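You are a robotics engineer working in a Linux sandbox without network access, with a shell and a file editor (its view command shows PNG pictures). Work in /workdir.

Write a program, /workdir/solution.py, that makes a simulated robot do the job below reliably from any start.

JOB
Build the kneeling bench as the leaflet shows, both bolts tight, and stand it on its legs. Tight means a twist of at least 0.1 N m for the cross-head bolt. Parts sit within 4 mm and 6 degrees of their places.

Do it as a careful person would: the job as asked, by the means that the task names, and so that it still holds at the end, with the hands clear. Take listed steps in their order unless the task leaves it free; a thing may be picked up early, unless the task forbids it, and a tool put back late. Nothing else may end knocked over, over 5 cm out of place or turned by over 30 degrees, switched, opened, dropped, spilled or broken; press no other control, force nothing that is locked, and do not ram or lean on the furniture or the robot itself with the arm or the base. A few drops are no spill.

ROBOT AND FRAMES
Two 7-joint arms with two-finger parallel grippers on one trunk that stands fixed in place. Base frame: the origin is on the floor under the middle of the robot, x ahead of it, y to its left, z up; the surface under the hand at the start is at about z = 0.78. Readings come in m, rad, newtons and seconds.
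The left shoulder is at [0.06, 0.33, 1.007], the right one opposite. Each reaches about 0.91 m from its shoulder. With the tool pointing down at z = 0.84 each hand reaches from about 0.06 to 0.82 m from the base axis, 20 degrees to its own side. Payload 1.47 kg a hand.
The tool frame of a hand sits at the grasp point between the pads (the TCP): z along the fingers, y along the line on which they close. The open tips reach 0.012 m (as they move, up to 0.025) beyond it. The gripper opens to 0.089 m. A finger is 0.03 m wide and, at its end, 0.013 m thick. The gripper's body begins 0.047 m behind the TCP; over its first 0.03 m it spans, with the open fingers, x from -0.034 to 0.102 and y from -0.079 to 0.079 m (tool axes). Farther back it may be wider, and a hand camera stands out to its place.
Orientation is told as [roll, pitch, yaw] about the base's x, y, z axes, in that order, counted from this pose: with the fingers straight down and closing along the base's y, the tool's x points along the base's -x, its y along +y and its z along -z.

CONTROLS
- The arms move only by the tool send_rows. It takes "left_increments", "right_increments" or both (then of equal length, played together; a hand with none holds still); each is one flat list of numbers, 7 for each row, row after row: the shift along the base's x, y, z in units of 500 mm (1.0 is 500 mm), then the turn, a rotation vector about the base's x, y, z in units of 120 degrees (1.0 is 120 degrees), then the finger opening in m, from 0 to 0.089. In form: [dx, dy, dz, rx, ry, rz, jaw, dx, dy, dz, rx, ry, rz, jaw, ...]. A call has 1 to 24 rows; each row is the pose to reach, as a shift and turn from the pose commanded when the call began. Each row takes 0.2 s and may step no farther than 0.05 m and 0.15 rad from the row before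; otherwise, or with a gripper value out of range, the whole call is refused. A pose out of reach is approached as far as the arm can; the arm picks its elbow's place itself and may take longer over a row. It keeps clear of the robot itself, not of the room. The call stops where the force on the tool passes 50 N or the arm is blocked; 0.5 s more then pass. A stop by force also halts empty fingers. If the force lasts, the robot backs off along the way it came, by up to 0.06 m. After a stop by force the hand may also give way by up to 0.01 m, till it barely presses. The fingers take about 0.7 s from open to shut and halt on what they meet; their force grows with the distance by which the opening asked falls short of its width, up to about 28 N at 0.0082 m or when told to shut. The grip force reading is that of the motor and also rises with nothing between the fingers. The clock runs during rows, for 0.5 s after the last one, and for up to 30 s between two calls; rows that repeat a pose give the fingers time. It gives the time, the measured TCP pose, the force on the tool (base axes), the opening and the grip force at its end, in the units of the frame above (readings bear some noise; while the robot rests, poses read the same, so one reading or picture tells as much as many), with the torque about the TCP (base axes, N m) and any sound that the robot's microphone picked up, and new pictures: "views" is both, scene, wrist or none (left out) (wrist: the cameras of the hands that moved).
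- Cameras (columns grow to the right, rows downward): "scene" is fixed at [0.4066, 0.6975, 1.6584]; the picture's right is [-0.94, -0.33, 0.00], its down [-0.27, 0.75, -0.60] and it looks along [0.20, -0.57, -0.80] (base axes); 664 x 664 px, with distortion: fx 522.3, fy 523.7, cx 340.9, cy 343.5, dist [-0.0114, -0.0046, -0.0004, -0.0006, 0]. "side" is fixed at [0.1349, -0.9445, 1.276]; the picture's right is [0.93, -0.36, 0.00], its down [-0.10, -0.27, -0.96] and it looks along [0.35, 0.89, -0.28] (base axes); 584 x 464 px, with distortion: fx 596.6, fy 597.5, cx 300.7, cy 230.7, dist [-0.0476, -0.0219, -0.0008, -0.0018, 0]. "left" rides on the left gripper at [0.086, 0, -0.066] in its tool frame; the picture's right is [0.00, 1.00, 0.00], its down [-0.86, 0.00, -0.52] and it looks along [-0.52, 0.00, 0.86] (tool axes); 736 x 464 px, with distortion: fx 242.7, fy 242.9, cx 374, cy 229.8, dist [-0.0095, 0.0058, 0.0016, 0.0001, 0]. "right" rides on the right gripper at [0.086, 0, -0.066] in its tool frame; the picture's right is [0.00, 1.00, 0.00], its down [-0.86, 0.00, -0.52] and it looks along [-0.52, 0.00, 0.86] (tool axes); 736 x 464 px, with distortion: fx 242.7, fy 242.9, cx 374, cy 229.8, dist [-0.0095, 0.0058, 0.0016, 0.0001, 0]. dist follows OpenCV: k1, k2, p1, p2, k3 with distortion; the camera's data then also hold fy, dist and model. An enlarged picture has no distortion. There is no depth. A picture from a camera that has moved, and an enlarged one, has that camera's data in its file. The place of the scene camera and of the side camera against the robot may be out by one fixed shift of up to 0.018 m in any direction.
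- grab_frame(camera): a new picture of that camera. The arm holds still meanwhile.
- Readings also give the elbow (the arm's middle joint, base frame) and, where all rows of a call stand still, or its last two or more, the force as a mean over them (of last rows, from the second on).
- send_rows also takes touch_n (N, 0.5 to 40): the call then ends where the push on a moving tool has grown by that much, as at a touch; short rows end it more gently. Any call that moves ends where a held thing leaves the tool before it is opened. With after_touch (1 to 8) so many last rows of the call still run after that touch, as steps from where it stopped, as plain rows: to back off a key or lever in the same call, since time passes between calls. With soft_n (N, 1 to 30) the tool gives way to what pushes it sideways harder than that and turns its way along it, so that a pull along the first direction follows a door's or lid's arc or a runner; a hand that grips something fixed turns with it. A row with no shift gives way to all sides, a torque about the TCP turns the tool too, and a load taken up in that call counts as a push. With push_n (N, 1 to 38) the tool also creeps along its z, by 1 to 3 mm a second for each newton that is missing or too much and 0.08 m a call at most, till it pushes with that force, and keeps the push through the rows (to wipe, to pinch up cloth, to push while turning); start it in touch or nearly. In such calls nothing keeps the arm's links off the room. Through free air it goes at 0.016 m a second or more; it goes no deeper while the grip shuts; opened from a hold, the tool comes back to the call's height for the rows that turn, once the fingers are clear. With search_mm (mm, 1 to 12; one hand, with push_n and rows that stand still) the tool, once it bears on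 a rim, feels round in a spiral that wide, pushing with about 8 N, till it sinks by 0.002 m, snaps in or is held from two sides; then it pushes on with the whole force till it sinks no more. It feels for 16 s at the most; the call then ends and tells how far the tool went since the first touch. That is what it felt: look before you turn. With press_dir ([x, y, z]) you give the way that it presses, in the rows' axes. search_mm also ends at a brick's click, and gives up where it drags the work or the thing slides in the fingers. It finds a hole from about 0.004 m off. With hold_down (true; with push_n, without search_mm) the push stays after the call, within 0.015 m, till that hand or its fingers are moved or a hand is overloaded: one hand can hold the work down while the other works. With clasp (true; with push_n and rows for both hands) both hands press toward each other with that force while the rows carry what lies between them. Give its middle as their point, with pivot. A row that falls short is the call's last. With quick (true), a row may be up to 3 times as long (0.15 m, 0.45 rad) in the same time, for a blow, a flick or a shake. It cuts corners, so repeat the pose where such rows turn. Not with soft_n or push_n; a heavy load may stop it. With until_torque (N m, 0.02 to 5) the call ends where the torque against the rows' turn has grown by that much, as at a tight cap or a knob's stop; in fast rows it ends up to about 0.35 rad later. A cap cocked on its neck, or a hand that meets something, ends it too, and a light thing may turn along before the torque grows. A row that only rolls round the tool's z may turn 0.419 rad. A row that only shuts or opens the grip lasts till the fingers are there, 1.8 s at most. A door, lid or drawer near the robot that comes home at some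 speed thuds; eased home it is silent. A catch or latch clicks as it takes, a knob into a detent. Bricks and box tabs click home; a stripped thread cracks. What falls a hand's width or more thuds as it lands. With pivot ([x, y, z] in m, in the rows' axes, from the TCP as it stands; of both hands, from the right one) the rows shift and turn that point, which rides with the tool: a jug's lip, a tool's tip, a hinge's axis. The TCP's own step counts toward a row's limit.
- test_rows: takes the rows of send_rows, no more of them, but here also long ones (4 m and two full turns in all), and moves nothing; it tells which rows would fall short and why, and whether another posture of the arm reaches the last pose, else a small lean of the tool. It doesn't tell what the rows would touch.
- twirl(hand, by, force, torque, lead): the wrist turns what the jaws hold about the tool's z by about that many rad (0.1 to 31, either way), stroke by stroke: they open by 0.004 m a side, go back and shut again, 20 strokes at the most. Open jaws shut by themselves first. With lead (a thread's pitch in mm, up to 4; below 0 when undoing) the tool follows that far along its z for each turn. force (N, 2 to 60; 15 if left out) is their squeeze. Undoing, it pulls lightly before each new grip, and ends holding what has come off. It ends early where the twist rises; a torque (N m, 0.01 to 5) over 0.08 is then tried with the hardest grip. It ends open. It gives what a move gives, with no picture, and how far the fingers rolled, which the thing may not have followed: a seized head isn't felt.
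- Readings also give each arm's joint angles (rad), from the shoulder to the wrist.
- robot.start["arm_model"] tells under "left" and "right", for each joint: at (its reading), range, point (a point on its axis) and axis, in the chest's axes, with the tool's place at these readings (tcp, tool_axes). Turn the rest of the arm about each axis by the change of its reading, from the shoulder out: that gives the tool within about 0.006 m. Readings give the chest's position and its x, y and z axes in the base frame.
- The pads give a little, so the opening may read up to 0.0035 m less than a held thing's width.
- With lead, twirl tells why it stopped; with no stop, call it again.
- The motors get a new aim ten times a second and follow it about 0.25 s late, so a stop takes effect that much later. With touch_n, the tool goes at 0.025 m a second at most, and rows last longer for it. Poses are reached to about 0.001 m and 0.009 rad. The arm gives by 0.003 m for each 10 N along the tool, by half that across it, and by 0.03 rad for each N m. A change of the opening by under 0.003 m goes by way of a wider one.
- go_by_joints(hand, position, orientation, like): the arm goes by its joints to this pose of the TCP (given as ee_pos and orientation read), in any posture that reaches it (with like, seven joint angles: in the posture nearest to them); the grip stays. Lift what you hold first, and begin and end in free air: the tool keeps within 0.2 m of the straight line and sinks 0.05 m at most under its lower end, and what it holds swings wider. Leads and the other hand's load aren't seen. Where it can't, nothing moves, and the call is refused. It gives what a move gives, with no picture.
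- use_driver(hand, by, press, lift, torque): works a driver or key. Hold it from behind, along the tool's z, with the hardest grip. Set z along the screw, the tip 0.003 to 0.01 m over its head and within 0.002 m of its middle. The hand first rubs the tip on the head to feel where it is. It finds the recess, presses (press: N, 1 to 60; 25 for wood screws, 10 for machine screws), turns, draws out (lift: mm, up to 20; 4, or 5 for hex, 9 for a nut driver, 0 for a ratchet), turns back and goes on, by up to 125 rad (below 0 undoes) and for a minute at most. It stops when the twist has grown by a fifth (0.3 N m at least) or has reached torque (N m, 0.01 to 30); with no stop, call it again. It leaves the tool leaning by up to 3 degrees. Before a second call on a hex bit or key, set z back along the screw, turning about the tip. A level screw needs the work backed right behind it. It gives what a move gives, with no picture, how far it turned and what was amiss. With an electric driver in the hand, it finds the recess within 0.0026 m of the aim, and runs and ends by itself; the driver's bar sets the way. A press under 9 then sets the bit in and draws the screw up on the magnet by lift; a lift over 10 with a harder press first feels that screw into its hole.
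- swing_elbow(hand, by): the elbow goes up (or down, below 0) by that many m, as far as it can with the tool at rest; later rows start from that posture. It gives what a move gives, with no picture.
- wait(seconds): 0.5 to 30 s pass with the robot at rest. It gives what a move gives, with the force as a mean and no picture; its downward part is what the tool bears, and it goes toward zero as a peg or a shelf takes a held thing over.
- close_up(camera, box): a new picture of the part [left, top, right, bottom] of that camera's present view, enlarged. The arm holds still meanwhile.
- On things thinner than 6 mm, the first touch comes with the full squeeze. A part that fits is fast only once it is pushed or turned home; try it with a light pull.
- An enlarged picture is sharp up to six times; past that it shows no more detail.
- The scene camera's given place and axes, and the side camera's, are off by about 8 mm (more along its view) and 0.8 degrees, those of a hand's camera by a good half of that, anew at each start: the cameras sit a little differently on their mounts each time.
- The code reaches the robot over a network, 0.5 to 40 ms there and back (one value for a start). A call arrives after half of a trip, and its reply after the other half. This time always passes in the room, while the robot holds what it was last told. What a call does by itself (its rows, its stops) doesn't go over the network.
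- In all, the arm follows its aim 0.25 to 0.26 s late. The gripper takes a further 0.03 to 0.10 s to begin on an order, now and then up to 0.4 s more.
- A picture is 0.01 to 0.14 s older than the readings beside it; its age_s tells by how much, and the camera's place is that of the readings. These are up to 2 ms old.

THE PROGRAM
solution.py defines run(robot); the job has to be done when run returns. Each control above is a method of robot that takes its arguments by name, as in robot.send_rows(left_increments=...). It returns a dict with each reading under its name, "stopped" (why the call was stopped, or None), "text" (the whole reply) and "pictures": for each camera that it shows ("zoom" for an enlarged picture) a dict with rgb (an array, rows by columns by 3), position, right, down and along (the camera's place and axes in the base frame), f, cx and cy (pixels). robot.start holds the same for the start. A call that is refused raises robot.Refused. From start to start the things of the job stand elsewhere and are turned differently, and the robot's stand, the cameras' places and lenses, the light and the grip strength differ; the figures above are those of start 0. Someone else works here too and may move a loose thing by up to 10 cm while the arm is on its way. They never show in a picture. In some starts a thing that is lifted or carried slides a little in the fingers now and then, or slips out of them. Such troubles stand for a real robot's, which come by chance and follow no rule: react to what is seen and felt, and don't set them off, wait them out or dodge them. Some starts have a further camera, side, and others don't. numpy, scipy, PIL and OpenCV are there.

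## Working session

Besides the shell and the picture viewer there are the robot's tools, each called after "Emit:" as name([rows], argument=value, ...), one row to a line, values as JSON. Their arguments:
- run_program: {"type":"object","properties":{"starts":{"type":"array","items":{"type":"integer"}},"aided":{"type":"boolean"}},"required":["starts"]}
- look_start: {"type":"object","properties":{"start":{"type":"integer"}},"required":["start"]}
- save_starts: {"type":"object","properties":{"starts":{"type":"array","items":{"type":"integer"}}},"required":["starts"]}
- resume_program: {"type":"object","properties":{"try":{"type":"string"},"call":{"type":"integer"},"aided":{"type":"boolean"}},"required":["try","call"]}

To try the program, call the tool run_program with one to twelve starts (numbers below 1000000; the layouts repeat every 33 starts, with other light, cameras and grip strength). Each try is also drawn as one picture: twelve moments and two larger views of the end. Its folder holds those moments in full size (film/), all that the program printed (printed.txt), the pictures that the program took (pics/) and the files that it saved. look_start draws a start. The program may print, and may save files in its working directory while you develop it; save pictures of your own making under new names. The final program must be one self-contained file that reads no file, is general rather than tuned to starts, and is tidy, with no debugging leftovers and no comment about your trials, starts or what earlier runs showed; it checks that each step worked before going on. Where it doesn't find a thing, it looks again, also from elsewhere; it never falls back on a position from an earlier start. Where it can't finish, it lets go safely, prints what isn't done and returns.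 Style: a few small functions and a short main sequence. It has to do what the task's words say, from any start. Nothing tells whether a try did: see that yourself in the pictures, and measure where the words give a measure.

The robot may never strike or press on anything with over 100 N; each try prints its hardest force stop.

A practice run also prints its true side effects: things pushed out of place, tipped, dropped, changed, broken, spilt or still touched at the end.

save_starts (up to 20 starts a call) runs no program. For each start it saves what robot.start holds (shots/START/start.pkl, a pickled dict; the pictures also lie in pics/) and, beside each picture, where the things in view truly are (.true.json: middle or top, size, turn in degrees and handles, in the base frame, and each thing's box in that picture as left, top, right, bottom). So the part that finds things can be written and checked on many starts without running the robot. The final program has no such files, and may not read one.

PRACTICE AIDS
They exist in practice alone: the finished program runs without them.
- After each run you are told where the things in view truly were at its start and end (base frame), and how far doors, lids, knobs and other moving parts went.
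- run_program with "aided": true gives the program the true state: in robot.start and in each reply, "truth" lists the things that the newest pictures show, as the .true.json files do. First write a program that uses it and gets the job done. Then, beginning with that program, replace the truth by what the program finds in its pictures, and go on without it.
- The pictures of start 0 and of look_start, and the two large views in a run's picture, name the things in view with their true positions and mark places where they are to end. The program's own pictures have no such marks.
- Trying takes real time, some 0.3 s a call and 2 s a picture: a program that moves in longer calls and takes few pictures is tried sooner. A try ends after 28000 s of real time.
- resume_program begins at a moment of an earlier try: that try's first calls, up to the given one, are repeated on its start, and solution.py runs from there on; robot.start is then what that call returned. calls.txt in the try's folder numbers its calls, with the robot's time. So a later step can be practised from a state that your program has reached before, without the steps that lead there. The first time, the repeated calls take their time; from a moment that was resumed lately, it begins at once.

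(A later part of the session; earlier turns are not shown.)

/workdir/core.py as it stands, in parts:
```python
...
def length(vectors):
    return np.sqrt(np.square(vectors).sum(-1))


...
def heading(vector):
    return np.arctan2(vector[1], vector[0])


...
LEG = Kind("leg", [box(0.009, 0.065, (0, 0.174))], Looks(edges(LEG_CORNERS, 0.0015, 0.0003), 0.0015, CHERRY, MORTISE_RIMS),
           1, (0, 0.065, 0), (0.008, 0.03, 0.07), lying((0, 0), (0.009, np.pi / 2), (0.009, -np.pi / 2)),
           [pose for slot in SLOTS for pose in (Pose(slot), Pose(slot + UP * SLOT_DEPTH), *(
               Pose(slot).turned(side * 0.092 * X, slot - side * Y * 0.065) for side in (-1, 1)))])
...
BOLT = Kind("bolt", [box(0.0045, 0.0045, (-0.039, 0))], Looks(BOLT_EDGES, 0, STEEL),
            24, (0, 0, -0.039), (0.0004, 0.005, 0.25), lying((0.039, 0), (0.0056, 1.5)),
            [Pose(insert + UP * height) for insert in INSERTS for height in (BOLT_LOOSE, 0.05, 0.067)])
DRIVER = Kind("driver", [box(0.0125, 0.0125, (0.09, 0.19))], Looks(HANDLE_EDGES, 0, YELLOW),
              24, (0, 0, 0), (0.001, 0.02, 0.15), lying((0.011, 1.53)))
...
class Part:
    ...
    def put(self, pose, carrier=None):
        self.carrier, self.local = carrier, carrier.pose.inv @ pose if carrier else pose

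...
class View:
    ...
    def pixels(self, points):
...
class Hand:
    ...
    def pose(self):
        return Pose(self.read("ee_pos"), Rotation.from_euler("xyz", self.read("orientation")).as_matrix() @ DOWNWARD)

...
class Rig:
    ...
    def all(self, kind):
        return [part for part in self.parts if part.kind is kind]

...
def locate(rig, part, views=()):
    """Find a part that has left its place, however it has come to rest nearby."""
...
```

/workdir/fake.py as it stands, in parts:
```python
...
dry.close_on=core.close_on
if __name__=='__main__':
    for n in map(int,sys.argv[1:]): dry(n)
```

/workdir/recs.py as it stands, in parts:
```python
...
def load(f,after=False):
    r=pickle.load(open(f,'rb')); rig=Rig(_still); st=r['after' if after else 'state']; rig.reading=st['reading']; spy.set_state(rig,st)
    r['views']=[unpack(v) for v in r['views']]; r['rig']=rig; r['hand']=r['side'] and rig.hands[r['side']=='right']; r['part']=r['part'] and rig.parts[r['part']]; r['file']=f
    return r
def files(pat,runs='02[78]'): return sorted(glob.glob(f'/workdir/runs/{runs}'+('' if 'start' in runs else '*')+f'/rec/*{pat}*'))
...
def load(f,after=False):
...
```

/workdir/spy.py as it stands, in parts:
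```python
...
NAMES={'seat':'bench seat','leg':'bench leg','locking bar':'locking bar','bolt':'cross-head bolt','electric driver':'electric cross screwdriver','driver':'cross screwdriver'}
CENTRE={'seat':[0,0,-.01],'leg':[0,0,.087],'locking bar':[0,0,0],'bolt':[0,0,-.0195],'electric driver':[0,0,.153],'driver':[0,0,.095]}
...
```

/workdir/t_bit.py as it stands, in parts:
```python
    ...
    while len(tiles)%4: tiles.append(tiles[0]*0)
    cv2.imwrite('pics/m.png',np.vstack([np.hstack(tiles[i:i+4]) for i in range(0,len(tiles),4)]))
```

View /workdir/runs/037_start71/film.png

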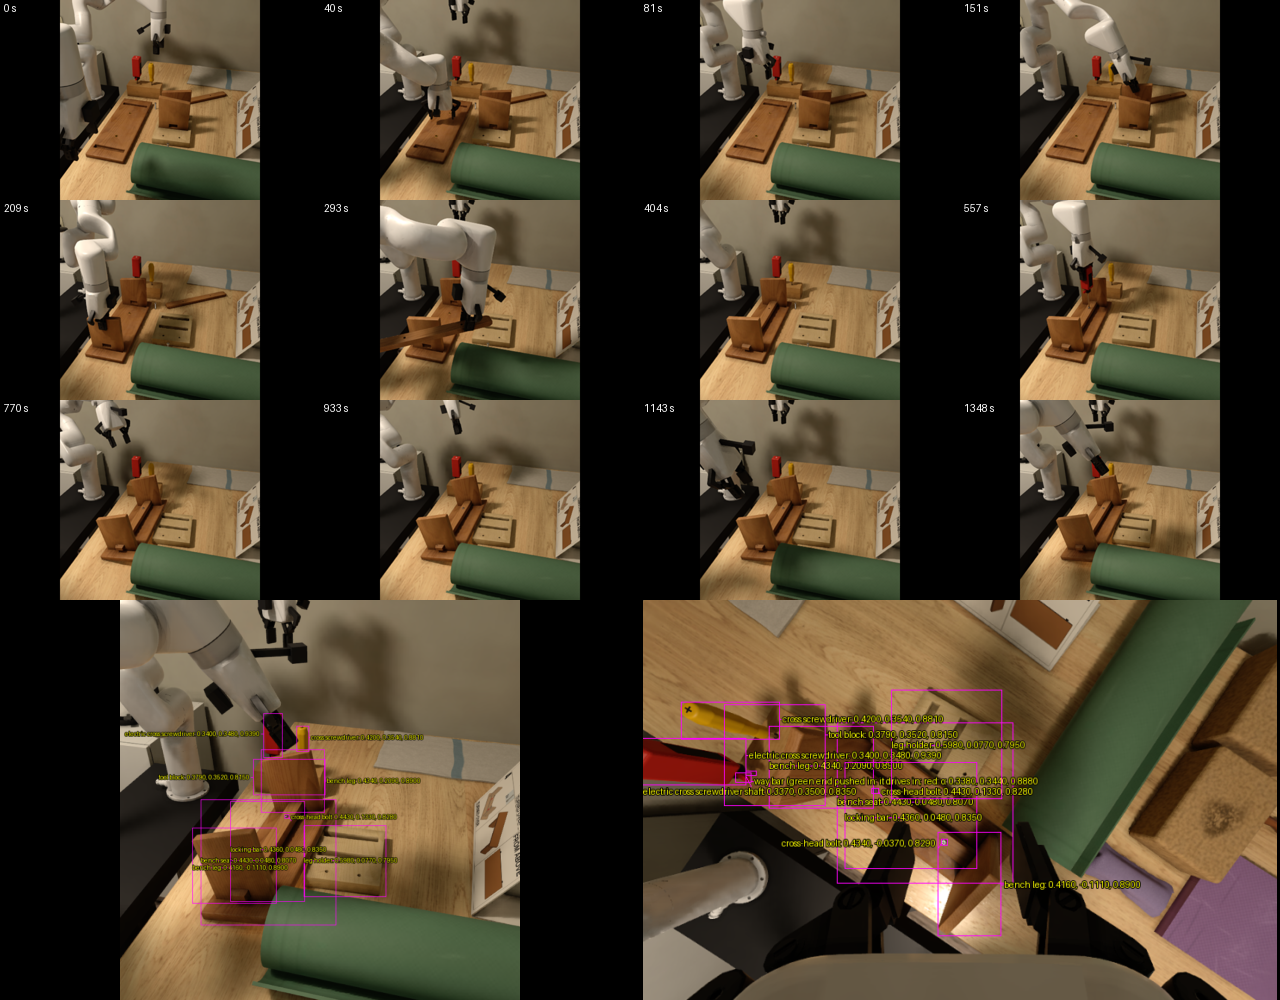

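```bash
cd /workdir && cat > t_x.py <<'EOF'
from recs import *
tiles=[]
for k,f in enumerate(files('drop','038')):
    r=pickle.load(open(f,'rb')); st=r['state']; name=st['parts'][r['part']][0]
    if 'driver' in name: continue
    r=load(f); rig=r['rig']; p=r['part']
    others=[q.pose@spy.CENTRE[name] for q in rig.all(p.kind) if q is not p]
    t=[t for t in r['truth'] if t['name']==spy.NAMES[name] and all(length(o-t['centre'])>.012 for o in others)]
    if not t: print(k,f[9:],'gone'); continue
    t=t[0]; print(k,f[9:],(rig.seat.pose.inv@p.middle).round(2),'->',(rig.seat.pose.inv@t['centre']).round(3),t['yaw'],t['tilt'],len(r['views']))
    v=min(r['views'][::2],key=lambda v:length((v.camera.p-t['centre'])[:2])); c=v.pixels(np.array(t['centre'])).astype(int); R=150 if name!='bolt' else 50
    im=cv2.getRectSubPix(v.rgb[...,::-1].copy(),(2*R,2*R),(float(c[0]),float(c[1]))); im=cv2.resize(im,(220,220),interpolation=cv2.INTER_AREA); cv2.putText(im,f'{k} {name[-4:]}',(3,14),0,.5,(0,255,255)); tiles.append(im)
while len(tiles)%6: tiles.append(tiles[0]*0)
cv2.imwrite('pics/m.png',np.vstack([np.hstack(tiles[i:i+6]) for i in range(0,len(tiles),6)]))
EOF
OMP_NUM_THREADS=1 python t_x.py
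```

```text
0 runs/038_start3/rec/007_drop_bolt.pkl [ 0.29 -0.17  0.1 ] -> [ 0.32 -0.2  -0.02] 0.0 85 8
1 runs/038_start3/rec/008_drop_bolt.pkl [ 0.01 -0.15  0.1 ] -> [-0.02 -0.16 -0.02] 105.0 85 8
2 runs/038_start3/rec/009_drop_leg.pkl [-0.04 -0.09  0.12] -> [-0.01 -0.1   0.07] -1.0 0 8
3 runs/038_start3/rec/010_drop_bar.pkl [0.02 0.01 0.2 ] -> [-0.08  0.31 -0.65] -143.0 180 8
5 runs/038_start33/rec/007_drop_bolt.pkl [ 0.02 -0.03  0.05] -> [ 0.03 -0.03  0.  ] -38.0 85 8
6 runs/038_start33/rec/008_drop_bolt.pkl [ 0.13 -0.08  0.05] -> [ 0.14 -0.12 -0.  ] -41.0 0 8
7 runs/038_start33/rec/009_drop_leg.pkl [ 0.14 -0.07  0.33] -> [ 0.2  -0.01  0.3 ] -113.0 0 8
9 runs/038_start40/rec/001_drop_bolt.pkl [-0.08 -0.07  0.05] -> [-0.08 -0.08  0.02] 175.0 0 8
10 runs/038_start40/rec/002_drop_bolt.pkl [ 0.08 -0.03  0.06] -> [ 0.07 -0.06  0.02] 172.0 0 8
11 runs/038_start40/rec/003_drop_leg.pkl [ 0.04 -0.13  0.28] -> [ 0.07 -0.15  0.1 ] -97.0 0 8
13 runs/038_start6/rec/001_drop_bolt.pkl [-0.08 -0.02  0.06] -> [-0.08 -0.03  0.  ] 107.0 85 8
14 runs/038_start6/rec/002_drop_bolt.pkl [ 0.09 -0.01  0.1 ] -> [ 0.12 -0.03  0.02] 8.0 0 8
15 runs/038_start6/rec/003_drop_leg.pkl [0.03 0.01 0.17] -> [0.07 0.02 0.09] -89.0 0 8
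16 runs/038_start6/rec/004_drop_leg.pkl [ 0.17 -0.19  0.34] -> [ 0.24 -0.19  0.32] 172.0 0 8
18 runs/038_start68/rec/001_drop_bolt.pkl [-0.01 -0.    0.1 ] -> [0.01 0.01 0.  ] -4.0 85 8
19 runs/038_start68/rec/002_drop_bolt.pkl [0.08 0.   0.08] -> [ 0.06 -0.02  0.  ] 26.0 85 8
20 runs/038_start68/rec/003_drop_bar.pkl [0.   0.04 0.18] -> [-0.02  0.05  0.01] -55.0 0 8
21 runs/038_start68/rec/004_drop_leg.pkl [-0.15 -0.05  0.32] -> [-0.07  0.05  0.28] -90.0 12 8
22 runs/038_start68/rec/005_drop_leg.pkl [ 0.11 -0.21  0.34] -> [-0.52  0.05  0.26] -147.0 12 8
24 runs/038_start71/rec/007_drop_bolt.pkl [ 0.1 -0.1  0.1] -> [ 0.11 -0.11 -0.  ] 81.0 0 8
25 runs/038_start71/rec/008_drop_bar.pkl [ 0.3  -0.31  0.2 ] -> [ 0.3  -0.31 -0.01] 31.0 0 8
26 runs/038_start71/rec/009_drop_leg.pkl [-0.09 -0.05  0.34] -> [-0.08 -0.04  0.31] -90.0 1 8
```

View /workdir/pics/m.png

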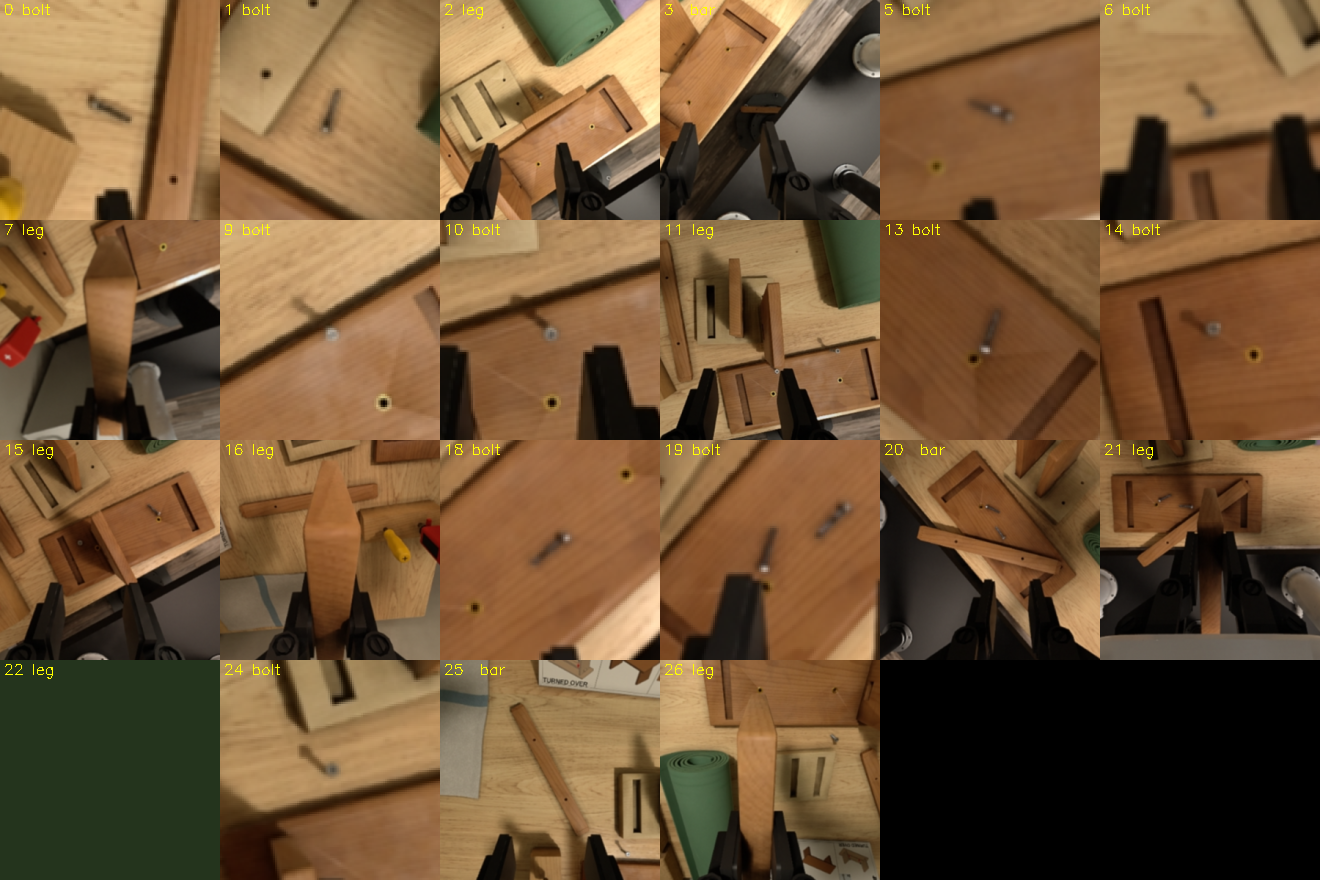

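```bash
cd /workdir && cat > t_loc.py <<'EOF'
from recs import *
import sys,time
BAD=('038_start3/rec/010','038_start33/rec/009','038_start6/rec/004','038_start68/rec/004','038_start68/rec/005','038_start71/rec/009')
F=[f for f in files('drop','038') if 'driver' not in f and not any(b in f for b in BAD)]+files('drop','04[7-9]')+files('drop','05?')
def truth_for(r):
    rig,p=r['rig'],r['part']; name=p.kind.name
    others=[q.pose@spy.CENTRE[name] for q in rig.all(p.kind) if q is not p]
    t=[t for t in r['truth'] if t['name']==spy.NAMES[name] and all(length(o-t['centre'])>.012 for o in others)]
    return t[0] if t else None
def test(f):
    r=load(f); rig=r['rig']; p=r['part']; t=truth_for(r); V=list(r['views']); used=[0]
    if t is None: return None
    if p.carrier in rig.hands: p.put(p.pose)
    def ld(rig,point):
        used[0]+=1; return V[2*used[0]-2:2*used[0]]
    core.look_down=ld; t0=time.time(); core.NOTE=[]
    try: core.locate(rig,p); res=''
    except Trouble as e: res='NOT SEEN'
    e=(p.pose@spy.CENTRE[p.kind.name]-t['centre'])*1000; per=360 if p.kind in (LEG,BOLT,DRIVER) else 180
    tilt=np.degrees(np.arccos(np.clip(p.pose.z[2],-1,1)))
    ok=length(e)<4 and abs(tilt-t['tilt'])<(10 if p.kind is BOLT else 3) and not res
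    print('ok ' if ok else 'BAD',F.index(f),f[18:].replace('/rec','').replace('_drop','')[:-4],e.round(0),f"tilt {tilt:.0f}/{t['tilt']} yaw {np.degrees(heading(p.pose.x)):.0f}/{t['yaw']} z {t['centre'][2]} looks {used[0]} {time.time()-t0:.0f}s",res,*core.NOTE,flush=True)
    return r
if __name__=='__main__':
    a=sys.argv[1]
    for f in (F[int(a[1:])::2] if a[0]=='h' else [F[int(k)] for k in sys.argv[1:]]): test(f)
EOF
export OMP_NUM_THREADS=1; (python t_loc.py h0 > /tmp/a & python t_loc.py h1 > /tmp/b; wait); cat /tmp/a /tmp/b | sort -k2n; grep -n "locate" runs/037_start71/log.txt runs/037_start68/log.txt runs/038_start40/log.txt | cut -c1-170
```

```text
BAD 0 start3/007_bolt [-194. -240.   22.] tilt 17/85 yaw -8/0.0 z 0.784 looks 2 6s 
BAD 1 start3/008_bolt [-197.  113.  110.] tilt 38/85 yaw -14/105.0 z 0.784 looks 2 6s 
ok  2 start3/009_leg [ 0. -0.  0.] tilt 0/0 yaw 179/-1.0 z 0.867 looks 3 20s 
BAD 3 start33/007_bolt [-129.  -38.   16.] tilt 0/85 yaw 4/-38.0 z 0.804 looks 2 5s 
ok  4 start33/008_bolt [ 1. -0.  1.] tilt 0/0 yaw -16/-41.0 z 0.799 looks 2 5s 
ok  5 start40/001_bolt [0. 0. 1.] tilt 0/0 yaw 105/175.0 z 0.819 looks 2 5s 
ok  6 start40/002_bolt [-0.  1.  1.] tilt 0/0 yaw -30/172.0 z 0.819 looks 2 5s 
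ok  7 start40/003_leg [ 0.  0. -0.] tilt 0/0 yaw 83/-97.0 z 0.897 looks 2 9s 
BAD 8 start6/001_bolt [ 127. -192.   16.] tilt 0/85 yaw 78/107.0 z 0.804 looks 2 5s 
ok  9 start6/002_bolt [-0. -1.  1.] tilt 0/0 yaw -14/8.0 z 0.819 looks 2 6s 
BAD 10 start6/003_leg [-1. 18.  0.] tilt 0/0 yaw 107/-89.0 z 0.887 looks 7 83s NOT SEEN
ok  11 start68/001_bolt [3. 1. 0.] tilt 86/85 yaw -92/-4.0 z 0.804 looks 2 5s 
BAD 12 start68/002_bolt [-6. 17. 25.] tilt 10/85 yaw -3/26.0 z 0.804 looks 2 5s 
BAD 13 start68/003_bar [ 3.  4. -0.] tilt 0/0 yaw -53/-55.0 z 0.809 looks 7 37s NOT SEEN
ok  14 start71/007_bolt [-0.  0.  1.] tilt 0/0 yaw -96/81.0 z 0.799 looks 2 4s 
ok  15 start71/008_bar [-1.  0.  0.] tilt 0/0 yaw 31/31.0 z 0.789 looks 2 4s 
runs/037_start71/log.txt:195:545 894.6 #63 locate seat moved 79.8 err [  2.8  25.6 -17. ] yaw 86.8/-93.0 tilt 0.0/12 q [0.22, 0.16] max 0.29 
runs/037_start71/log.txt:198:545 894.6 ['run', 'recover', 'locate', 'find']
runs/037_start71/log.txt:201:585 1111.2 #64 locate seat moved 19.2 err [  1.6   6.4 -17. ] yaw 86.7/-93.0 tilt 0.0/12 q [0.28, 0.24] max 0.28 
runs/037_start71/log.txt:204:585 1111.2 ['run', 'recover', 'locate', 'find']
runs/037_start71/log.txt:207:633 1348.3 #65 locate seat moved 18.2 err [  2.7  24.6 -17. ] yaw 86.4/-93.0 tilt 0.0/12 q [0.26, 0.24] max 0.28 
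runs/037_start71/log.txt:210:633 1348.3 ['run', 'recover', 'locate', 'find']
runs/037_start71/log.txt:219:    locate(rig, part)
runs/037_start71/log.txt:224:  File "/workdir/core.py", line 1033, in locate
runs/037_start68/log.txt:64:179 259.4 #17 locate locking bar moved 167.4 err [ 0.7  0.3 -0. ] yaw -1.4/-1.0 tilt 0.0/0 q [0.23, 0.22] max 0.63 
runs/037_start68/log.txt:156:392 576.2 #46 locate bolt moved 179.9 err [-160.5   72.8  -13.8] yaw 5.5/-18.0 tilt 85.9/0 q [0.51, 0.43] max 0.57 
```

```bash
cd /workdir; ls; wc -l src/*.py; cat solution.py; ls runs | tail -8
```

```text
__pycache__
build.sh
core.py
exp_tight.py
fake.py
hooks.py
lay.py
mont.py
old
pics
recs.py
runs
shots
solution.py
spy.py
src
start0
stubs.py
sub.py
t_a.py
t_bit.py
t_conf.py
t_d2.py
t_drv.py
t_h2.py
t_hd.py
t_hd2.py
t_hd3.py
t_hd4.py
t_head.py
t_held.py
t_leg.py
t_loc.py
t_pres.py
t_q.py
t_s3.py
t_seat2.py
t_survey.py
t_x.py
watch.py
x0.npy
  133 src/a_geometry.py
  144 src/b_parts.py
  258 src/c_robot.py
  130 src/d_plan.py
  189 src/e_fit.py
  269 src/f_sight.py
  479 src/g_steps.py
   72 src/h_main.py
 1674 total
import sys; sys.path.insert(0,'/workdir')
import hooks
hooks.use_quick_start()
from spy import run
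043_start3
044_start85
045_start3
045_start37
045_start85
046_start104
046_start108
046_start85
```

```bash
cd /workdir; cat src/a_geometry.py src/b_parts.py src/c_robot.py
```

```text
"""Builds the kneeling bench (legs, locking bar, two bolts) and stands it on its legs."""
import contextlib
import copy
import functools
import itertools
from collections import namedtuple

import cv2
import numpy as np
from scipy import ndimage
from scipy.optimize import least_squares
from scipy.spatial import ConvexHull
from scipy.spatial.transform import Rotation

TABLE = 0.78
X, Y, UP = np.eye(3)


class Trouble(Exception):
    """A step did not work out."""


# ---------------------------------------------------------------- geometry (m, rad)

def first(items):
    return items[0]


def turn(vector):
    return Rotation.from_rotvec(vector).as_matrix()


def turn_vector(matrix):
    return Rotation.from_matrix(matrix).as_rotvec()


def length(vectors):
    return np.sqrt(np.square(vectors).sum(-1))


def unit(vectors):
    return vectors / np.maximum(length(vectors), 1e-12)[..., None]


def cross(a, b):
    return a[..., [1, 2, 0]] * b[..., [2, 0, 1]] - a[..., [2, 0, 1]] * b[..., [1, 2, 0]]


def wrap(angle):
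    return (angle + np.pi) % (2 * np.pi) - np.pi


def heading(vector):
    return np.arctan2(vector[1], vector[0])


def at_height(point, z):
    return np.array([point[0], point[1], z])


class Pose:
    """A rigid frame; pose @ pose chains frames and pose @ points maps points out of it."""

    def __init__(self, p=(0, 0, 0), R=np.eye(3)):
        self.p, self.R = np.array(p, float), np.array(R, float)

    def __matmul__(self, other):
        if isinstance(other, Pose):
            return Pose(self @ other.p, self.R @ other.R)
        return np.asarray(other, float) @ self.R.T + self.p

    def __add__(self, shift):
        return Pose(self.p + shift, self.R)

    x = property(lambda self: self.R[:, 0])
    y = property(lambda self: self.R[:, 1])
    z = property(lambda self: self.R[:, 2])
    inv = property(lambda self: Pose(-self.p @ self.R, self.R.T))

    def at_height(self, z):
        return Pose(at_height(self.p, z), self.R)

    def turned(self, vector, pivot):
        R = turn(vector)
        return Pose(pivot + R @ (self.p - pivot), R @ self.R)

    def near(self, other, tolerance):
        return length(self.p - other.p) < tolerance and length(turn_vector(self.R @ other.R.T)) < 6 * tolerance


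def flat(point=(0, 0, 0), yaw=0.0):
    return Pose(point, turn(UP * yaw))


def glide(start, goal, speed, spin=0.0, pivot=None):
    """Poses, one a row, from start to goal; spin is the part of the turn made about the vertical."""
    swing = turn_vector(goal.R @ (turn(UP * spin) @ start.R).T)
    arm = np.zeros(3) if pivot is None else start.inv @ pivot
    shift, angle = goal @ arm - start @ arm, abs(spin) + length(swing)
    rows = max((length(shift) + angle * length(arm)) / (0.2 * speed), angle / min(0.13, speed), 1e-3)
    steps = np.ones(int(np.ceil(rows)))
    if len(steps) > 2:
        steps = np.r_[0.4, steps, 0.4]
    parts = np.cumsum(steps)[:, None] / steps.sum()
    turns = turn(parts * swing) @ turn(parts * UP * spin) @ start.R
    return [Pose(start @ arm + part * shift - R @ arm, R) for part, R in zip(parts, turns)]


def box(*limits):
    """A box as its middle and three half edges, from its limits (or half sizes) along x, y and z."""
    limits = np.array([limit if np.ndim(limit) else (-limit, limit) for limit in limits], float)
    return np.vstack([limits.mean(1), np.diag(np.abs(limits[:, 1] - limits[:, 0]) / 2)])


def placed(boxes, pose):
    boxes = np.reshape(boxes, (-1, 4, 3)) @ pose.R.T
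    boxes[:, 0] += pose.p
    return boxes


def gaps(movers, obstacles):
    """For each obstacle box, how far it is at least from the nearest moving box (at most 0.05)."""
    apart = movers[:, None, 0] - obstacles[None, :, 0]
    spans = np.abs(movers[:, 1:]).sum(1)[:, None] + np.abs(obstacles[:, 1:]).sum(1)[None]
    i, j = np.nonzero((np.abs(apart) - spans).max(2) < 0.05)
    edges = np.concatenate([movers[i, 1:], obstacles[j, 1:]], 1)
    across = cross(edges[:, :3, None], edges[:, None, 3:]).reshape(-1, 9, 3)
    axes = unit(np.concatenate([edges, across + 1e-9 * edges[:, :1]], 1))
    between = np.abs(axes @ apart[i, j, :, None])[..., 0] - np.abs(axes @ edges.transpose(0, 2, 1)).sum(2)
    result = np.full(len(obstacles), 0.05)
    np.minimum.at(result, j, between.max(1))
    return result


# ---------------------------------------------------------------- the things of the job

def edges(corners, rounding, spacing):
    """Points along the edges of a convex body less its rounding, each with its tangent and its faces' normals."""
    corners = np.array(corners, float)
    hull, rows = ConvexHull(corners - rounding * np.sign(corners - corners.mean(0))), []
    for (i, k), j in np.ndenumerate(hull.neighbors):
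        normals = hull.equations[[i, j], :3]
        a, b = hull.points[np.delete(hull.simplices[i], k)]
        if i < j and normals[0] @ normals[1] < 0.999:
            count = int(np.ceil(np.sqrt(length(b - a) / spacing)))
            rows += [[a + (b - a) * (n + 0.5) / count, unit(b - a), *normals] for n in range(count)]
    return np.array(rows)


def corners_of(boxes):
    boxes = np.reshape(boxes, (-1, 4, 3))
    return (boxes[:, :1] + np.array(list(itertools.product((-1, 1), repeat=3))) @ boxes[:, 1:]).reshape(-1, 3)


def rod(*rings, without=0):
    """The edges of a round body through rings of some radius and height, without its top (1) or bottom (-1)."""
    angles = np.linspace(0, 2 * np.pi, 16, endpoint=False)
    rows = edges([(r * np.cos(a), r * np.sin(a), z) for a in angles for r, z in rings], 0, 0.001)
    return rows[(without * rows[:, 2:, 2]).max(1) < 0.99]


def rims(hollow, *frames):
    """The edges round a hollow's top, for each frame that has one in its x-y plane: points, tangents and normals."""
    rows = hollow[(hollow[:, 2, 2] > 0.99) != (hollow[:, 3, 2] > 0.99)]
    rows[:, 2:] = UP
    return np.concatenate([placed(rows, frame) for frame in frames])


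def pit(half_x, half_y):
    return edges(corners_of(box(half_x, half_y, (-0.01, 0))), 0, 0.001)


# The seat's frame lies on its upturned face, x to the robot's left and y toward the robot.
SEAT_TOP, LEG_FOOT, DRIVER_TIP = TABLE + 0.02, TABLE + 0.014, TABLE + 0.006
SLOT_DEPTH, LEG_FACE = 0.012, 0.009
SLOTS = np.array([[-0.16, 0, -SLOT_DEPTH], [0.16, 0, -SLOT_DEPTH]])
INSERTS = np.array([[-0.085, 0, 0], [0.085, 0, 0]])
BAR_HOLES = INSERTS + UP * 0.009
MORTISE, BAR_RESTS, BAR_TOP, BOLT_LOOSE, RECESS = 0.020, 0.019, 0.028, 0.0375, 0.0028

# boxes: for keeping clear; turns: like poses about z; lead: the point that enters an opening first;
# slip: how far it may move in the fingers (across, down, in pitch); rests: the ways it may lie about;
# nests: the poses that it can keep in the bench, in the seat's frame.
Kind = namedtuple("Kind", "name boxes looks turns lead slip rests nests", defaults=(None, 1, (0, 0, 0), None, (), ()))
# tone: weights for the logarithms of red, green and blue that give a high sum on the thing and a low one on the table.
Looks = namedtuple("Looks", "edges rounding tone marks least", defaults=(np.zeros((0, 4, 3)), 0.3))
CHERRY, RED, YELLOW, GREEN, STEEL = np.float32([(16, -24, 8), (2, -2, 0), (-3, 6, -3), (-4, 4, 0), (-4, 0, 4)])

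SEAT_BOX, BAR_BOX, POWER_BOX = box(0.21, 0.08, (-0.02, 0)), box(0.183, 0.018, 0.009), box(0.021, 0.021, (0.111, 0.22))
LEG_CORNERS = [(x, y, z) for x in (-0.009, 0.009) for y, z in ((-0.065, 0), (0.065, 0), (0.065, 0.156), (-0.065, 0.174))]
BAR_CORNERS = corners_of([box(0.171, 0.018, 0.009), box(0.183, 0.015, 0.006)])
SLOT_RIMS = rims(pit(0.0095, 0.0655), *(Pose(at_height(slot, 0)) for slot in SLOTS))
MORTISE_RIMS = rims(pit(0.01, 0.019), *(Pose([side * LEG_FACE, 0, 0.032], turn(side * Y * np.pi / 2)) for side in (-1, 1)))
HOLE_RIMS = rims(rod((0.0033, -0.01), (0.0033, 0)), *map(Pose, BAR_HOLES))
BOLT_EDGES = np.concatenate([rod((0.0046, 0), (0.0054, -0.001), (0.0054, -0.004)),
                             rod((0.0029, -0.012), (0.0029, -0.0375), (0.0015, -0.039), without=1)])
HANDLE_EDGES = np.concatenate([rod((0.0117, 0.0892), (0.0117, 0.1), without=1),
                               rod((0.0108, 0.106), (0.0135, 0.13), (0.0145, 0.168), (0.0138, 0.185), (0.011, 0.19), without=-1)])
# Places of the bar's middle along the seat: its nose meets the first leg, the first push ends, it meets the second.
FIRST_LEG, THROUGH, SECOND_LEG = -0.352, -0.135, -0.032
ON_SIDE, STANDING = np.radians(95.9), np.radians(172.1)
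PROFILE = np.array([(0, y, z) for y, z in ((0.08, 0), (-0.08, 0), (0.08, -0.02), (-0.08, -0.02),
                                           (0.065, 0.144), (-0.065, 0.162))])


def rolled(angle, clear=0.0):
    """The seat's frame with the bench rolled toward the robot by an angle, centred over a place on the table."""
    R = turn(-angle * X)
    outline = PROFILE @ R.T
    return Pose([0, -(outline[:, 1].min() + outline[:, 1].max()) / 2, clear - outline[:, 2].min()], R)


def in_mortise(end, along):
    """The bar's pose on the seat with its middle so far along, coming from one end (-1 or 1)."""
    return flat([-end * along, 0, MORTISE], 0 if end < 0 else np.pi)


def bar_rests(end, along):
    """The bar's pose once it is let go: level in both legs, else with its longer end hanging down."""
    pose, inside = in_mortise(end, along) + UP * (BAR_RESTS - MORTISE), along - FIRST_LEG - 2 * LEG_FACE
    if along < -0.169:
        return pose.turned(pose.y * -min(0.11, 0.03 / (0.366 - inside)), np.array([end * (0.16 + LEG_FACE), 0, 0.01]))
    return pose.turned(pose.y * 0.01 / inside * (along < SECOND_LEG), np.array([end * (0.16 - LEG_FACE), 0, 0.01]))


def lying(*ways):
    """Poses on the table and on the seat, for each height above them and turn about y."""
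    return tuple(Pose(UP * (level + height), turn(Y * angle)) for height, angle in ways for level in (TABLE, SEAT_TOP))


SEAT = Kind("seat", [SEAT_BOX], Looks(edges(corners_of(SEAT_BOX), 0.003, 0.0005), 0.003, CHERRY, SLOT_RIMS),
            2, rests=tuple(rolled(angle) + UP * TABLE for angle in (0, ON_SIDE, STANDING)))
LEG = Kind("leg", [box(0.009, 0.065, (0, 0.174))], Looks(edges(LEG_CORNERS, 0.0015, 0.0003), 0.0015, CHERRY, MORTISE_RIMS),
           1, (0, 0.065, 0), (0.008, 0.03, 0.07), lying((0, 0), (0.009, np.pi / 2), (0.009, -np.pi / 2)),
           [pose for slot in SLOTS for pose in (Pose(slot), Pose(slot + UP * SLOT_DEPTH), *(
               Pose(slot).turned(side * 0.092 * X, slot - side * Y * 0.065) for side in (-1, 1)))])
BAR = Kind("locking bar", [BAR_BOX], Looks(edges(BAR_CORNERS, 0.001, 0.0005), 0.001, CHERRY, HOLE_RIMS),
           2, (0.183, 0, 0), (0.006, 0.008, 0.15), lying((0.009, 0)),
           [bar_rests(end, along) for end in (-1, 1) for along in np.arange(-0.336, 0.005, 0.012)])
BOLT = Kind("bolt", [box(0.0045, 0.0045, (-0.039, 0))], Looks(BOLT_EDGES, 0, STEEL),
            24, (0, 0, -0.039), (0.0004, 0.005, 0.25), lying((0.039, 0), (0.0056, 1.5)),
            [Pose(insert + UP * height) for insert in INSERTS for height in (BOLT_LOOSE, 0.05, 0.067)])
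DRIVER = Kind("driver", [box(0.0125, 0.0125, (0.09, 0.19))], Looks(HANDLE_EDGES, 0, YELLOW),
              24, (0, 0, 0), (0.001, 0.02, 0.15), lying((0.011, 1.53)))
SHAFT = Kind("shaft", [box(0.003, 0.003, (0, 0.09))], Looks(rod((0.0006, 0), (0.0028, 0.01), (0.0028, 0.025), without=1), 0, STEEL))
POWER_DRIVER = Kind("electric driver", [POWER_BOX, box(0.013, 0.013, (0, 0.111))],
                    Looks(edges(corners_of(POWER_BOX), 0.006, 0.0003), 0.0057, RED), 4)
TOOL_BLOCK = Kind("tool block", [box(0.095, 0.035, (0, 0.07))])
HOLDER = Kind("leg holder", [box(0.095, 0.08, (0, 0.03))])
MAT = Kind("mat", [box(0.305, 0.09, (0, 0.125))],
           Looks(edges(corners_of(box(0.305, 0.085, (0.03, 0.05))), 0, 0.002), 0, GREEN, least=0.15), 2)
TABLE_TOP = Kind("table", [box(1.5, 1.5, (-0.1, 0))])


class Part:
    """A thing on the table, or one that rides on a carrier: a hand or the seat."""

    def __init__(self, kind, pose):
        self.kind, self.lost = kind, False
        self.put(pose)

    def put(self, pose, carrier=None):
        self.carrier, self.local = carrier, carrier.pose.inv @ pose if carrier else pose

    pose = property(lambda self: self.carrier.pose @ self.local if self.carrier else self.local)
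    boxes = property(lambda self: placed(self.kind.boxes, self.pose))
    middle = property(lambda self: self.boxes[0, 0])
    size = property(lambda self: length(self.kind.boxes[0][1:]).max())
    fitted = property(lambda self: isinstance(self.carrier, Part))

    def goes_with(self, thing):
        return thing is self or thing is self.carrier or (isinstance(self.carrier, Part) and self.carrier.goes_with(thing))

    def alike(self, pose):
        """The poses in which the part looks and fits the same as in this one."""
        return [pose @ flat(yaw=2 * np.pi * k / self.kind.turns) for k in range(self.kind.turns)]


# ---------------------------------------------------------------- the robot
# Tool axes: z along the fingers, y along their closing, x toward the hand's camera.

DOWNWARD = np.diag([-1.0, 1.0, -1.0])
MOUNT = np.array([0.0864, 0.0, -0.0661])
SHOULDERS = {"left": np.array([0.06, 0.33, 1.007]), "right": np.array([0.06, -0.33, 1.007])}
UPPER_ARM, FOREARM, WRIST_LENGTH, WRIST_OFFSET = 0.298, 0.351, 0.247, 0.076
TRUNK = np.array([box((-0.1, 0.17), (side * 0.22, side * 0.44), (0.7, 1.35)) for side in (-1, 1)])
OPEN, FINGERTIP, FINGER_HALF = 0.089, 0.0245, 0.016
WANTED_STOPS = {"touch_n": "as much as was asked", "until_torque": "torque"}


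def tool_down(point, yaw, lean=0.0):
    """Fingers down with the camera toward yaw; lean tips the fingers toward the camera's side."""
    return Pose(point, turn(UP * (yaw + np.pi)) @ DOWNWARD @ turn(Y * lean))


def tool_yaw(pose):
    """The camera's side of the tool, once the tool is swung straight down."""
    swing = unit(cross(pose.z, -UP)) * np.arccos(np.clip(-pose.z[2], -1, 1))
    return heading(turn(swing) @ pose.x)


def way_up(tool):
    """The direction nearest to straight up in which fingers slide along what lies between them."""
    return unit(UP - tool.y[2] * tool.y)


@functools.lru_cache
def gripper_boxes(jaw):
    boxes = [box(0.036, 0.054, (-0.155, -0.0505)), box((-0.062, -0.035), 0.019, (-0.125, -0.083)),
             box((0.035, 0.113), 0.02, (-0.135, -0.066)), box(0.046, 0.046, (-0.3, -0.155))]
    for thick, along in ((0.013, (-0.015, FINGERTIP)), (0.026, (-0.035, -0.015)), (0.038, (-0.09, -0.033))):
        boxes += [box(FINGER_HALF, (side * jaw / 2, side * (jaw / 2 + thick)), along) for side in (-1, 1)]
    return np.array(boxes)


class View:
    """A picture and its camera."""

    def __init__(self, picture, shift=np.zeros(3), fix=np.zeros(6), in_front=np.zeros((0, 4, 3))):
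        self.rgb, self.in_front = picture["rgb"], in_front
        axes = np.array([picture["right"], picture["down"], picture["along"]]).T
        self.mounted = Pose(picture["position"] - shift, Rotation.from_matrix(axes).as_matrix())
        self.f = np.array([picture["f"], picture.get("fy", picture["f"])])
        self.centre = np.array([picture["cx"], picture["cy"]])
        self.dist = picture.get("dist", np.zeros(5))
        self.size = np.array(self.rgb.shape[1::-1])
        self.adjust(fix)

    def adjust(self, fix):
        self.camera = self.mounted @ Pose(fix[:3], turn(fix[3:]))

    def pixels(self, points):
        local = (np.asarray(points) - self.camera.p) @ self.camera.R
        n = np.clip(local[..., :2] / np.maximum(local[..., 2:], 1e-6), -2.5, 2.5)
        k1, k2, p1, p2, k3 = self.dist
        a, b = n[..., 0], n[..., 1]
        r2 = np.minimum(a * a + b * b, 4.0)
        skew = np.stack([2 * p1 * a * b + p2 * (r2 + 2 * a * a), p1 * (r2 + 2 * b * b) + 2 * p2 * a * b], -1)
        return (n * (1 + r2 * (k1 + r2 * (k2 + r2 * k3)))[..., None] + skew) * self.f + self.centre

    def colours(self):
        return np.log(cv2.GaussianBlur(self.rgb.astype(np.float32), (0, 0), 0.7) + 6)

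    def table_tone(self, tone):
        """A tone's value on the table, which is the least red of the woods in the picture."""
        colours = self.colours[::4, ::4].reshape(-1, 3)
        steps = -np.diff(colours)
        wood = colours[np.all((steps > 0.15) & (steps < 0.9), axis=1)] if steps.max() > 0.15 else colours
        return np.median(wood[wood @ CHERRY <= np.median(wood @ CHERRY)] @ tone)

    def shows(self, points, blockers):
        """Which points lie in the picture, hidden neither by the gripper nor by other boxes."""
        boxes, pixels = np.concatenate([self.in_front, blockers]), self.pixels(points)
        axes = boxes[:, 1:] / np.square(boxes[:, 1:]).sum(2, keepdims=True)
        start = np.einsum("bij,bj->bi", axes, self.camera.p - boxes[:, 0])
        step = np.tensordot(points - self.camera.p, axes, (-1, 2)) + 1e-12
        enter, leave = ((-np.sign(step) - start) / step).max(-1), ((np.sign(step) - start) / step).min(-1)
        hidden = ((enter < leave) & (enter < 0.995) & (enter > 0.02)).any(-1)
        return ~hidden & np.all((pixels >= 3) & (pixels < self.size - 4), axis=-1)

    def sample(self, image, points, outside=np.nan):
        """The image's values at a two-dimensional array of points in the room."""
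        grid = self.pixels(points).astype(np.float32)
        return cv2.remap(image, grid[..., 0], grid[..., 1], cv2.INTER_LINEAR,
                         borderMode=cv2.BORDER_CONSTANT, borderValue=(outside,) * 3)


class Hand:
    """One arm with its gripper and camera."""

    def __init__(self, rig, side):
        self.rig, self.side, self.shoulder = rig, side, SHOULDERS[side]
        self.sign = 1 if side == "left" else -1
        self.jaw = self.wide = min(self.opening, OPEN)
        self.fix, self.shifts = np.zeros(6), []
        self.lens = View(rig.reading["pictures"][side])
        self.mount = Pose(MOUNT, self.pose.R.T @ self.lens.camera.R)

    def read(self, name):
        return np.array(self.rig.reading[f"{self.side}_{name}"])

    opening = property(lambda self: float(self.read("opening")))
    other = property(lambda self: next(hand for hand in self.rig.hands if hand is not self))
    held = property(lambda self: next((part for part in self.rig.parts if part.carrier is self), None))

    @property
    def pose(self):
        return Pose(self.read("ee_pos"), Rotation.from_euler("xyz", self.read("orientation")).as_matrix() @ DOWNWARD)

    @property
    def rest(self):
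        """A pose beside the work, and no farther out than need be."""
        out = np.clip(0.6 + self.sign * self.rig.front.p[1], 0.42, 0.55)
        return tool_down([0.3, self.sign * out, 1.15], self.sign * 1.0)

    def wrist(self, pose):
        """The wrist joint's place, counted from the shoulder."""
        arm = pose.p - WRIST_LENGTH * pose.z - self.shoulder
        return arm - WRIST_OFFSET * unit(arm - (arm @ pose.z) * pose.z)

    def roll(self, pose):
        """About the last joint's angle at a pose: 0 with the camera on the far side."""
        return wrap(tool_yaw(pose) - heading(self.wrist(pose)))

    def spare_reach(self, pose):
        """How far the wrist is from the nearer of its outer and inner limits."""
        distance = length(self.wrist(pose))
        return min(UPPER_ARM + FOREARM - distance, distance - 0.14)

    def drawn_in(self, pose, spare=0.02):
        """The pose, brought level toward the shoulder until it is in reach."""
        while length(self.wrist(pose)) > UPPER_ARM + FOREARM - spare and length(self.wrist(pose)[:2]) > 0.1:
            pose = pose + -0.005 * unit(at_height(self.wrist(pose), 0))
        return pose

    def boxes(self, pose, jaw):
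        """The room that the gripper and the forearm take up, with the elbow only half raised."""
        wrist = self.wrist(pose)
        along = (UPPER_ARM ** 2 - FOREARM ** 2 + wrist @ wrist) / (2 * length(wrist))
        elbow = along * unit(wrist) + UP * 0.5 * np.sqrt(max(UPPER_ARM ** 2 - along ** 2, 0))
        half, side = (wrist - elbow) / 2, unit(cross(wrist - elbow, UP + 1e-6))
        forearm = [self.shoulder + elbow + half, half, 0.045 * side, 0.045 * cross(unit(half), side)]
        return np.concatenate([placed(gripper_boxes(jaw), pose), [forearm]])

    def obstacles(self, without):
        """All things but those that go with this hand or a part, and the other arm if a load keeps it in place."""
        arm = [self.other.boxes(self.other.pose, self.other.opening)] if self.other.held not in (None, without) else []
        return np.concatenate([self.rig.boxes(without), *arm])

    def spin_to(self, goal):
        """The turn about the vertical to a goal that stays within the last joint's range."""
        joint = self.sign * self.read("joint angles")[6]
        roll = joint + wrap(self.roll(self.pose) - joint)
        return self.roll(goal) - roll + wrap(heading(self.wrist(goal)) - heading(self.wrist(self.pose)))

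    def rows(self, poses):
        now = self.pose
        return {f"{self.side}_increments": [
            float(value) for pose in poses for value in
            (*(pose.p - now.p) / 0.5, *turn_vector(pose.R @ now.R.T) / np.radians(120), self.jaw)]}

    def follow(self, poses, **options):
        """Play the poses; true if a touch or twist that was asked for ended them. Any other stop is trouble."""
        while poses:
            lead_in = glide(self.pose, poses[0], 0.245)[:-1]
            poses = lead_in + poses
            count = min(24, len(poses))
            reply = self.rig.call("send_rows", **self.rows(poses[:count]), **options)
            stopped = reply["stopped"]
            if stopped and any(option in options and words in stopped for option, words in WANTED_STOPS.items()):
                return True
            if "out of reach" in reply["text"]:
                count = max((k + 1 for k in range(len(lead_in), count) if self.pose.near(poses[k], 0.008)), default=0)
            if stopped or not count:
                raise Trouble(f"the {self.side} arm stopped: {stopped or 'out of reach'}")
            poses = poses[count:]
        return False

    def move(self, goal, speed=0.1, pivot=None, **options):
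        return self.follow(glide(self.pose, goal, speed, pivot=pivot), **options)

    def shift(self, offset, speed=0.1, **options):
        return self.move(self.pose + offset, speed, **options)

    def settle(self, goal, point=None):
        """Go to a nearby pose, then shift until the tool, or a point that goes with it, is where it should be."""
        arm = np.zeros(3) if point is None else goal.inv @ point
        if not self.pose.near(goal, 0.0012):
            self.move(goal, 0.06)
        error = goal @ arm - self.pose @ arm
        if np.abs(error).max() > 0.0006:
            self.shift(0.9 * error)

    def raise_elbow(self):
        line, elbow = unit(self.wrist(self.pose)), self.read("elbow") - self.shoulder
        aside = elbow - (elbow @ line) * line
        highest = length(aside) * length(line[:2])
        if aside[2] < 0.85 * highest - 0.01:
            self.rig.call("swing_elbow", hand=self.side, by=float(0.97 * highest - aside[2]))

    def grip(self, jaw):
        self.jaw = jaw
        self.follow([self.pose])

    def look(self, points=None, margin=0.0):
        """A picture from this hand, enlarged round the points if there are any."""
        if points is None:
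            picture = self.rig.robot.grab_frame(camera=self.side)["pictures"][self.side]
        else:
            self.lens.camera, size = self.pose @ self.mount, self.lens.size
            pixels = self.lens.pixels(np.atleast_2d(points))
            pad = margin * self.lens.f[0] / length(np.atleast_2d(points) - self.lens.camera.p)[:, None]
            low, high = (pixels - pad).min(0), (pixels + pad).max(0)
            half = np.clip(((high - low) / size).max(), 1 / 6, 0.98) * size / 2
            middle = np.clip((low + high) / 2, half, size - half)
            corners = [int(value) for value in (*(middle - half), *(middle + half))]
            picture = self.rig.robot.close_up(camera=self.side, box=corners)["pictures"]["zoom"]
        self.shifts.append(picture["position"] - self.pose @ MOUNT)
        return View(picture, np.median(self.shifts[-15:], axis=0), self.fix, self.boxes(self.pose, self.opening))


class Rig:
    """The robot with its latest readings, and the things that it knows of."""

    def __init__(self, robot):
        self.robot, self.reading = robot, robot.start
        self.hands = [Hand(self, side) for side in SHOULDERS]
        self.parts = [Part(TABLE_TOP, flat(UP * TABLE))]
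        self.front, self.driver_home, self.tight = flat([0.42, 0, SEAT_TOP], np.pi / 2), None, []

    seat = property(lambda self: self.one(SEAT))

    def call(self, name, **arguments):
        self.reading = getattr(self.robot, name)(**arguments)
        return self.reading

    def all(self, kind):
        return [part for part in self.parts if part.kind is kind]

    def one(self, kind):
        return self.all(kind)[0]

    def fitted(self, kind):
        return [part for part in self.all(kind) if part.fitted]

    def boxes(self, without=None):
        """The boxes of all things but those that go with a hand or part."""
        return np.concatenate([part.boxes for part in self.parts if not (without and part.goes_with(without))])

    def riders(self, carrier):
        """The boxes of all that goes with a hand or part, in its own frame."""
        boxes = [part.boxes for part in self.parts if part.goes_with(carrier)]
        return placed(np.concatenate(boxes or [np.zeros((0, 4, 3))]), carrier.pose.inv)
```

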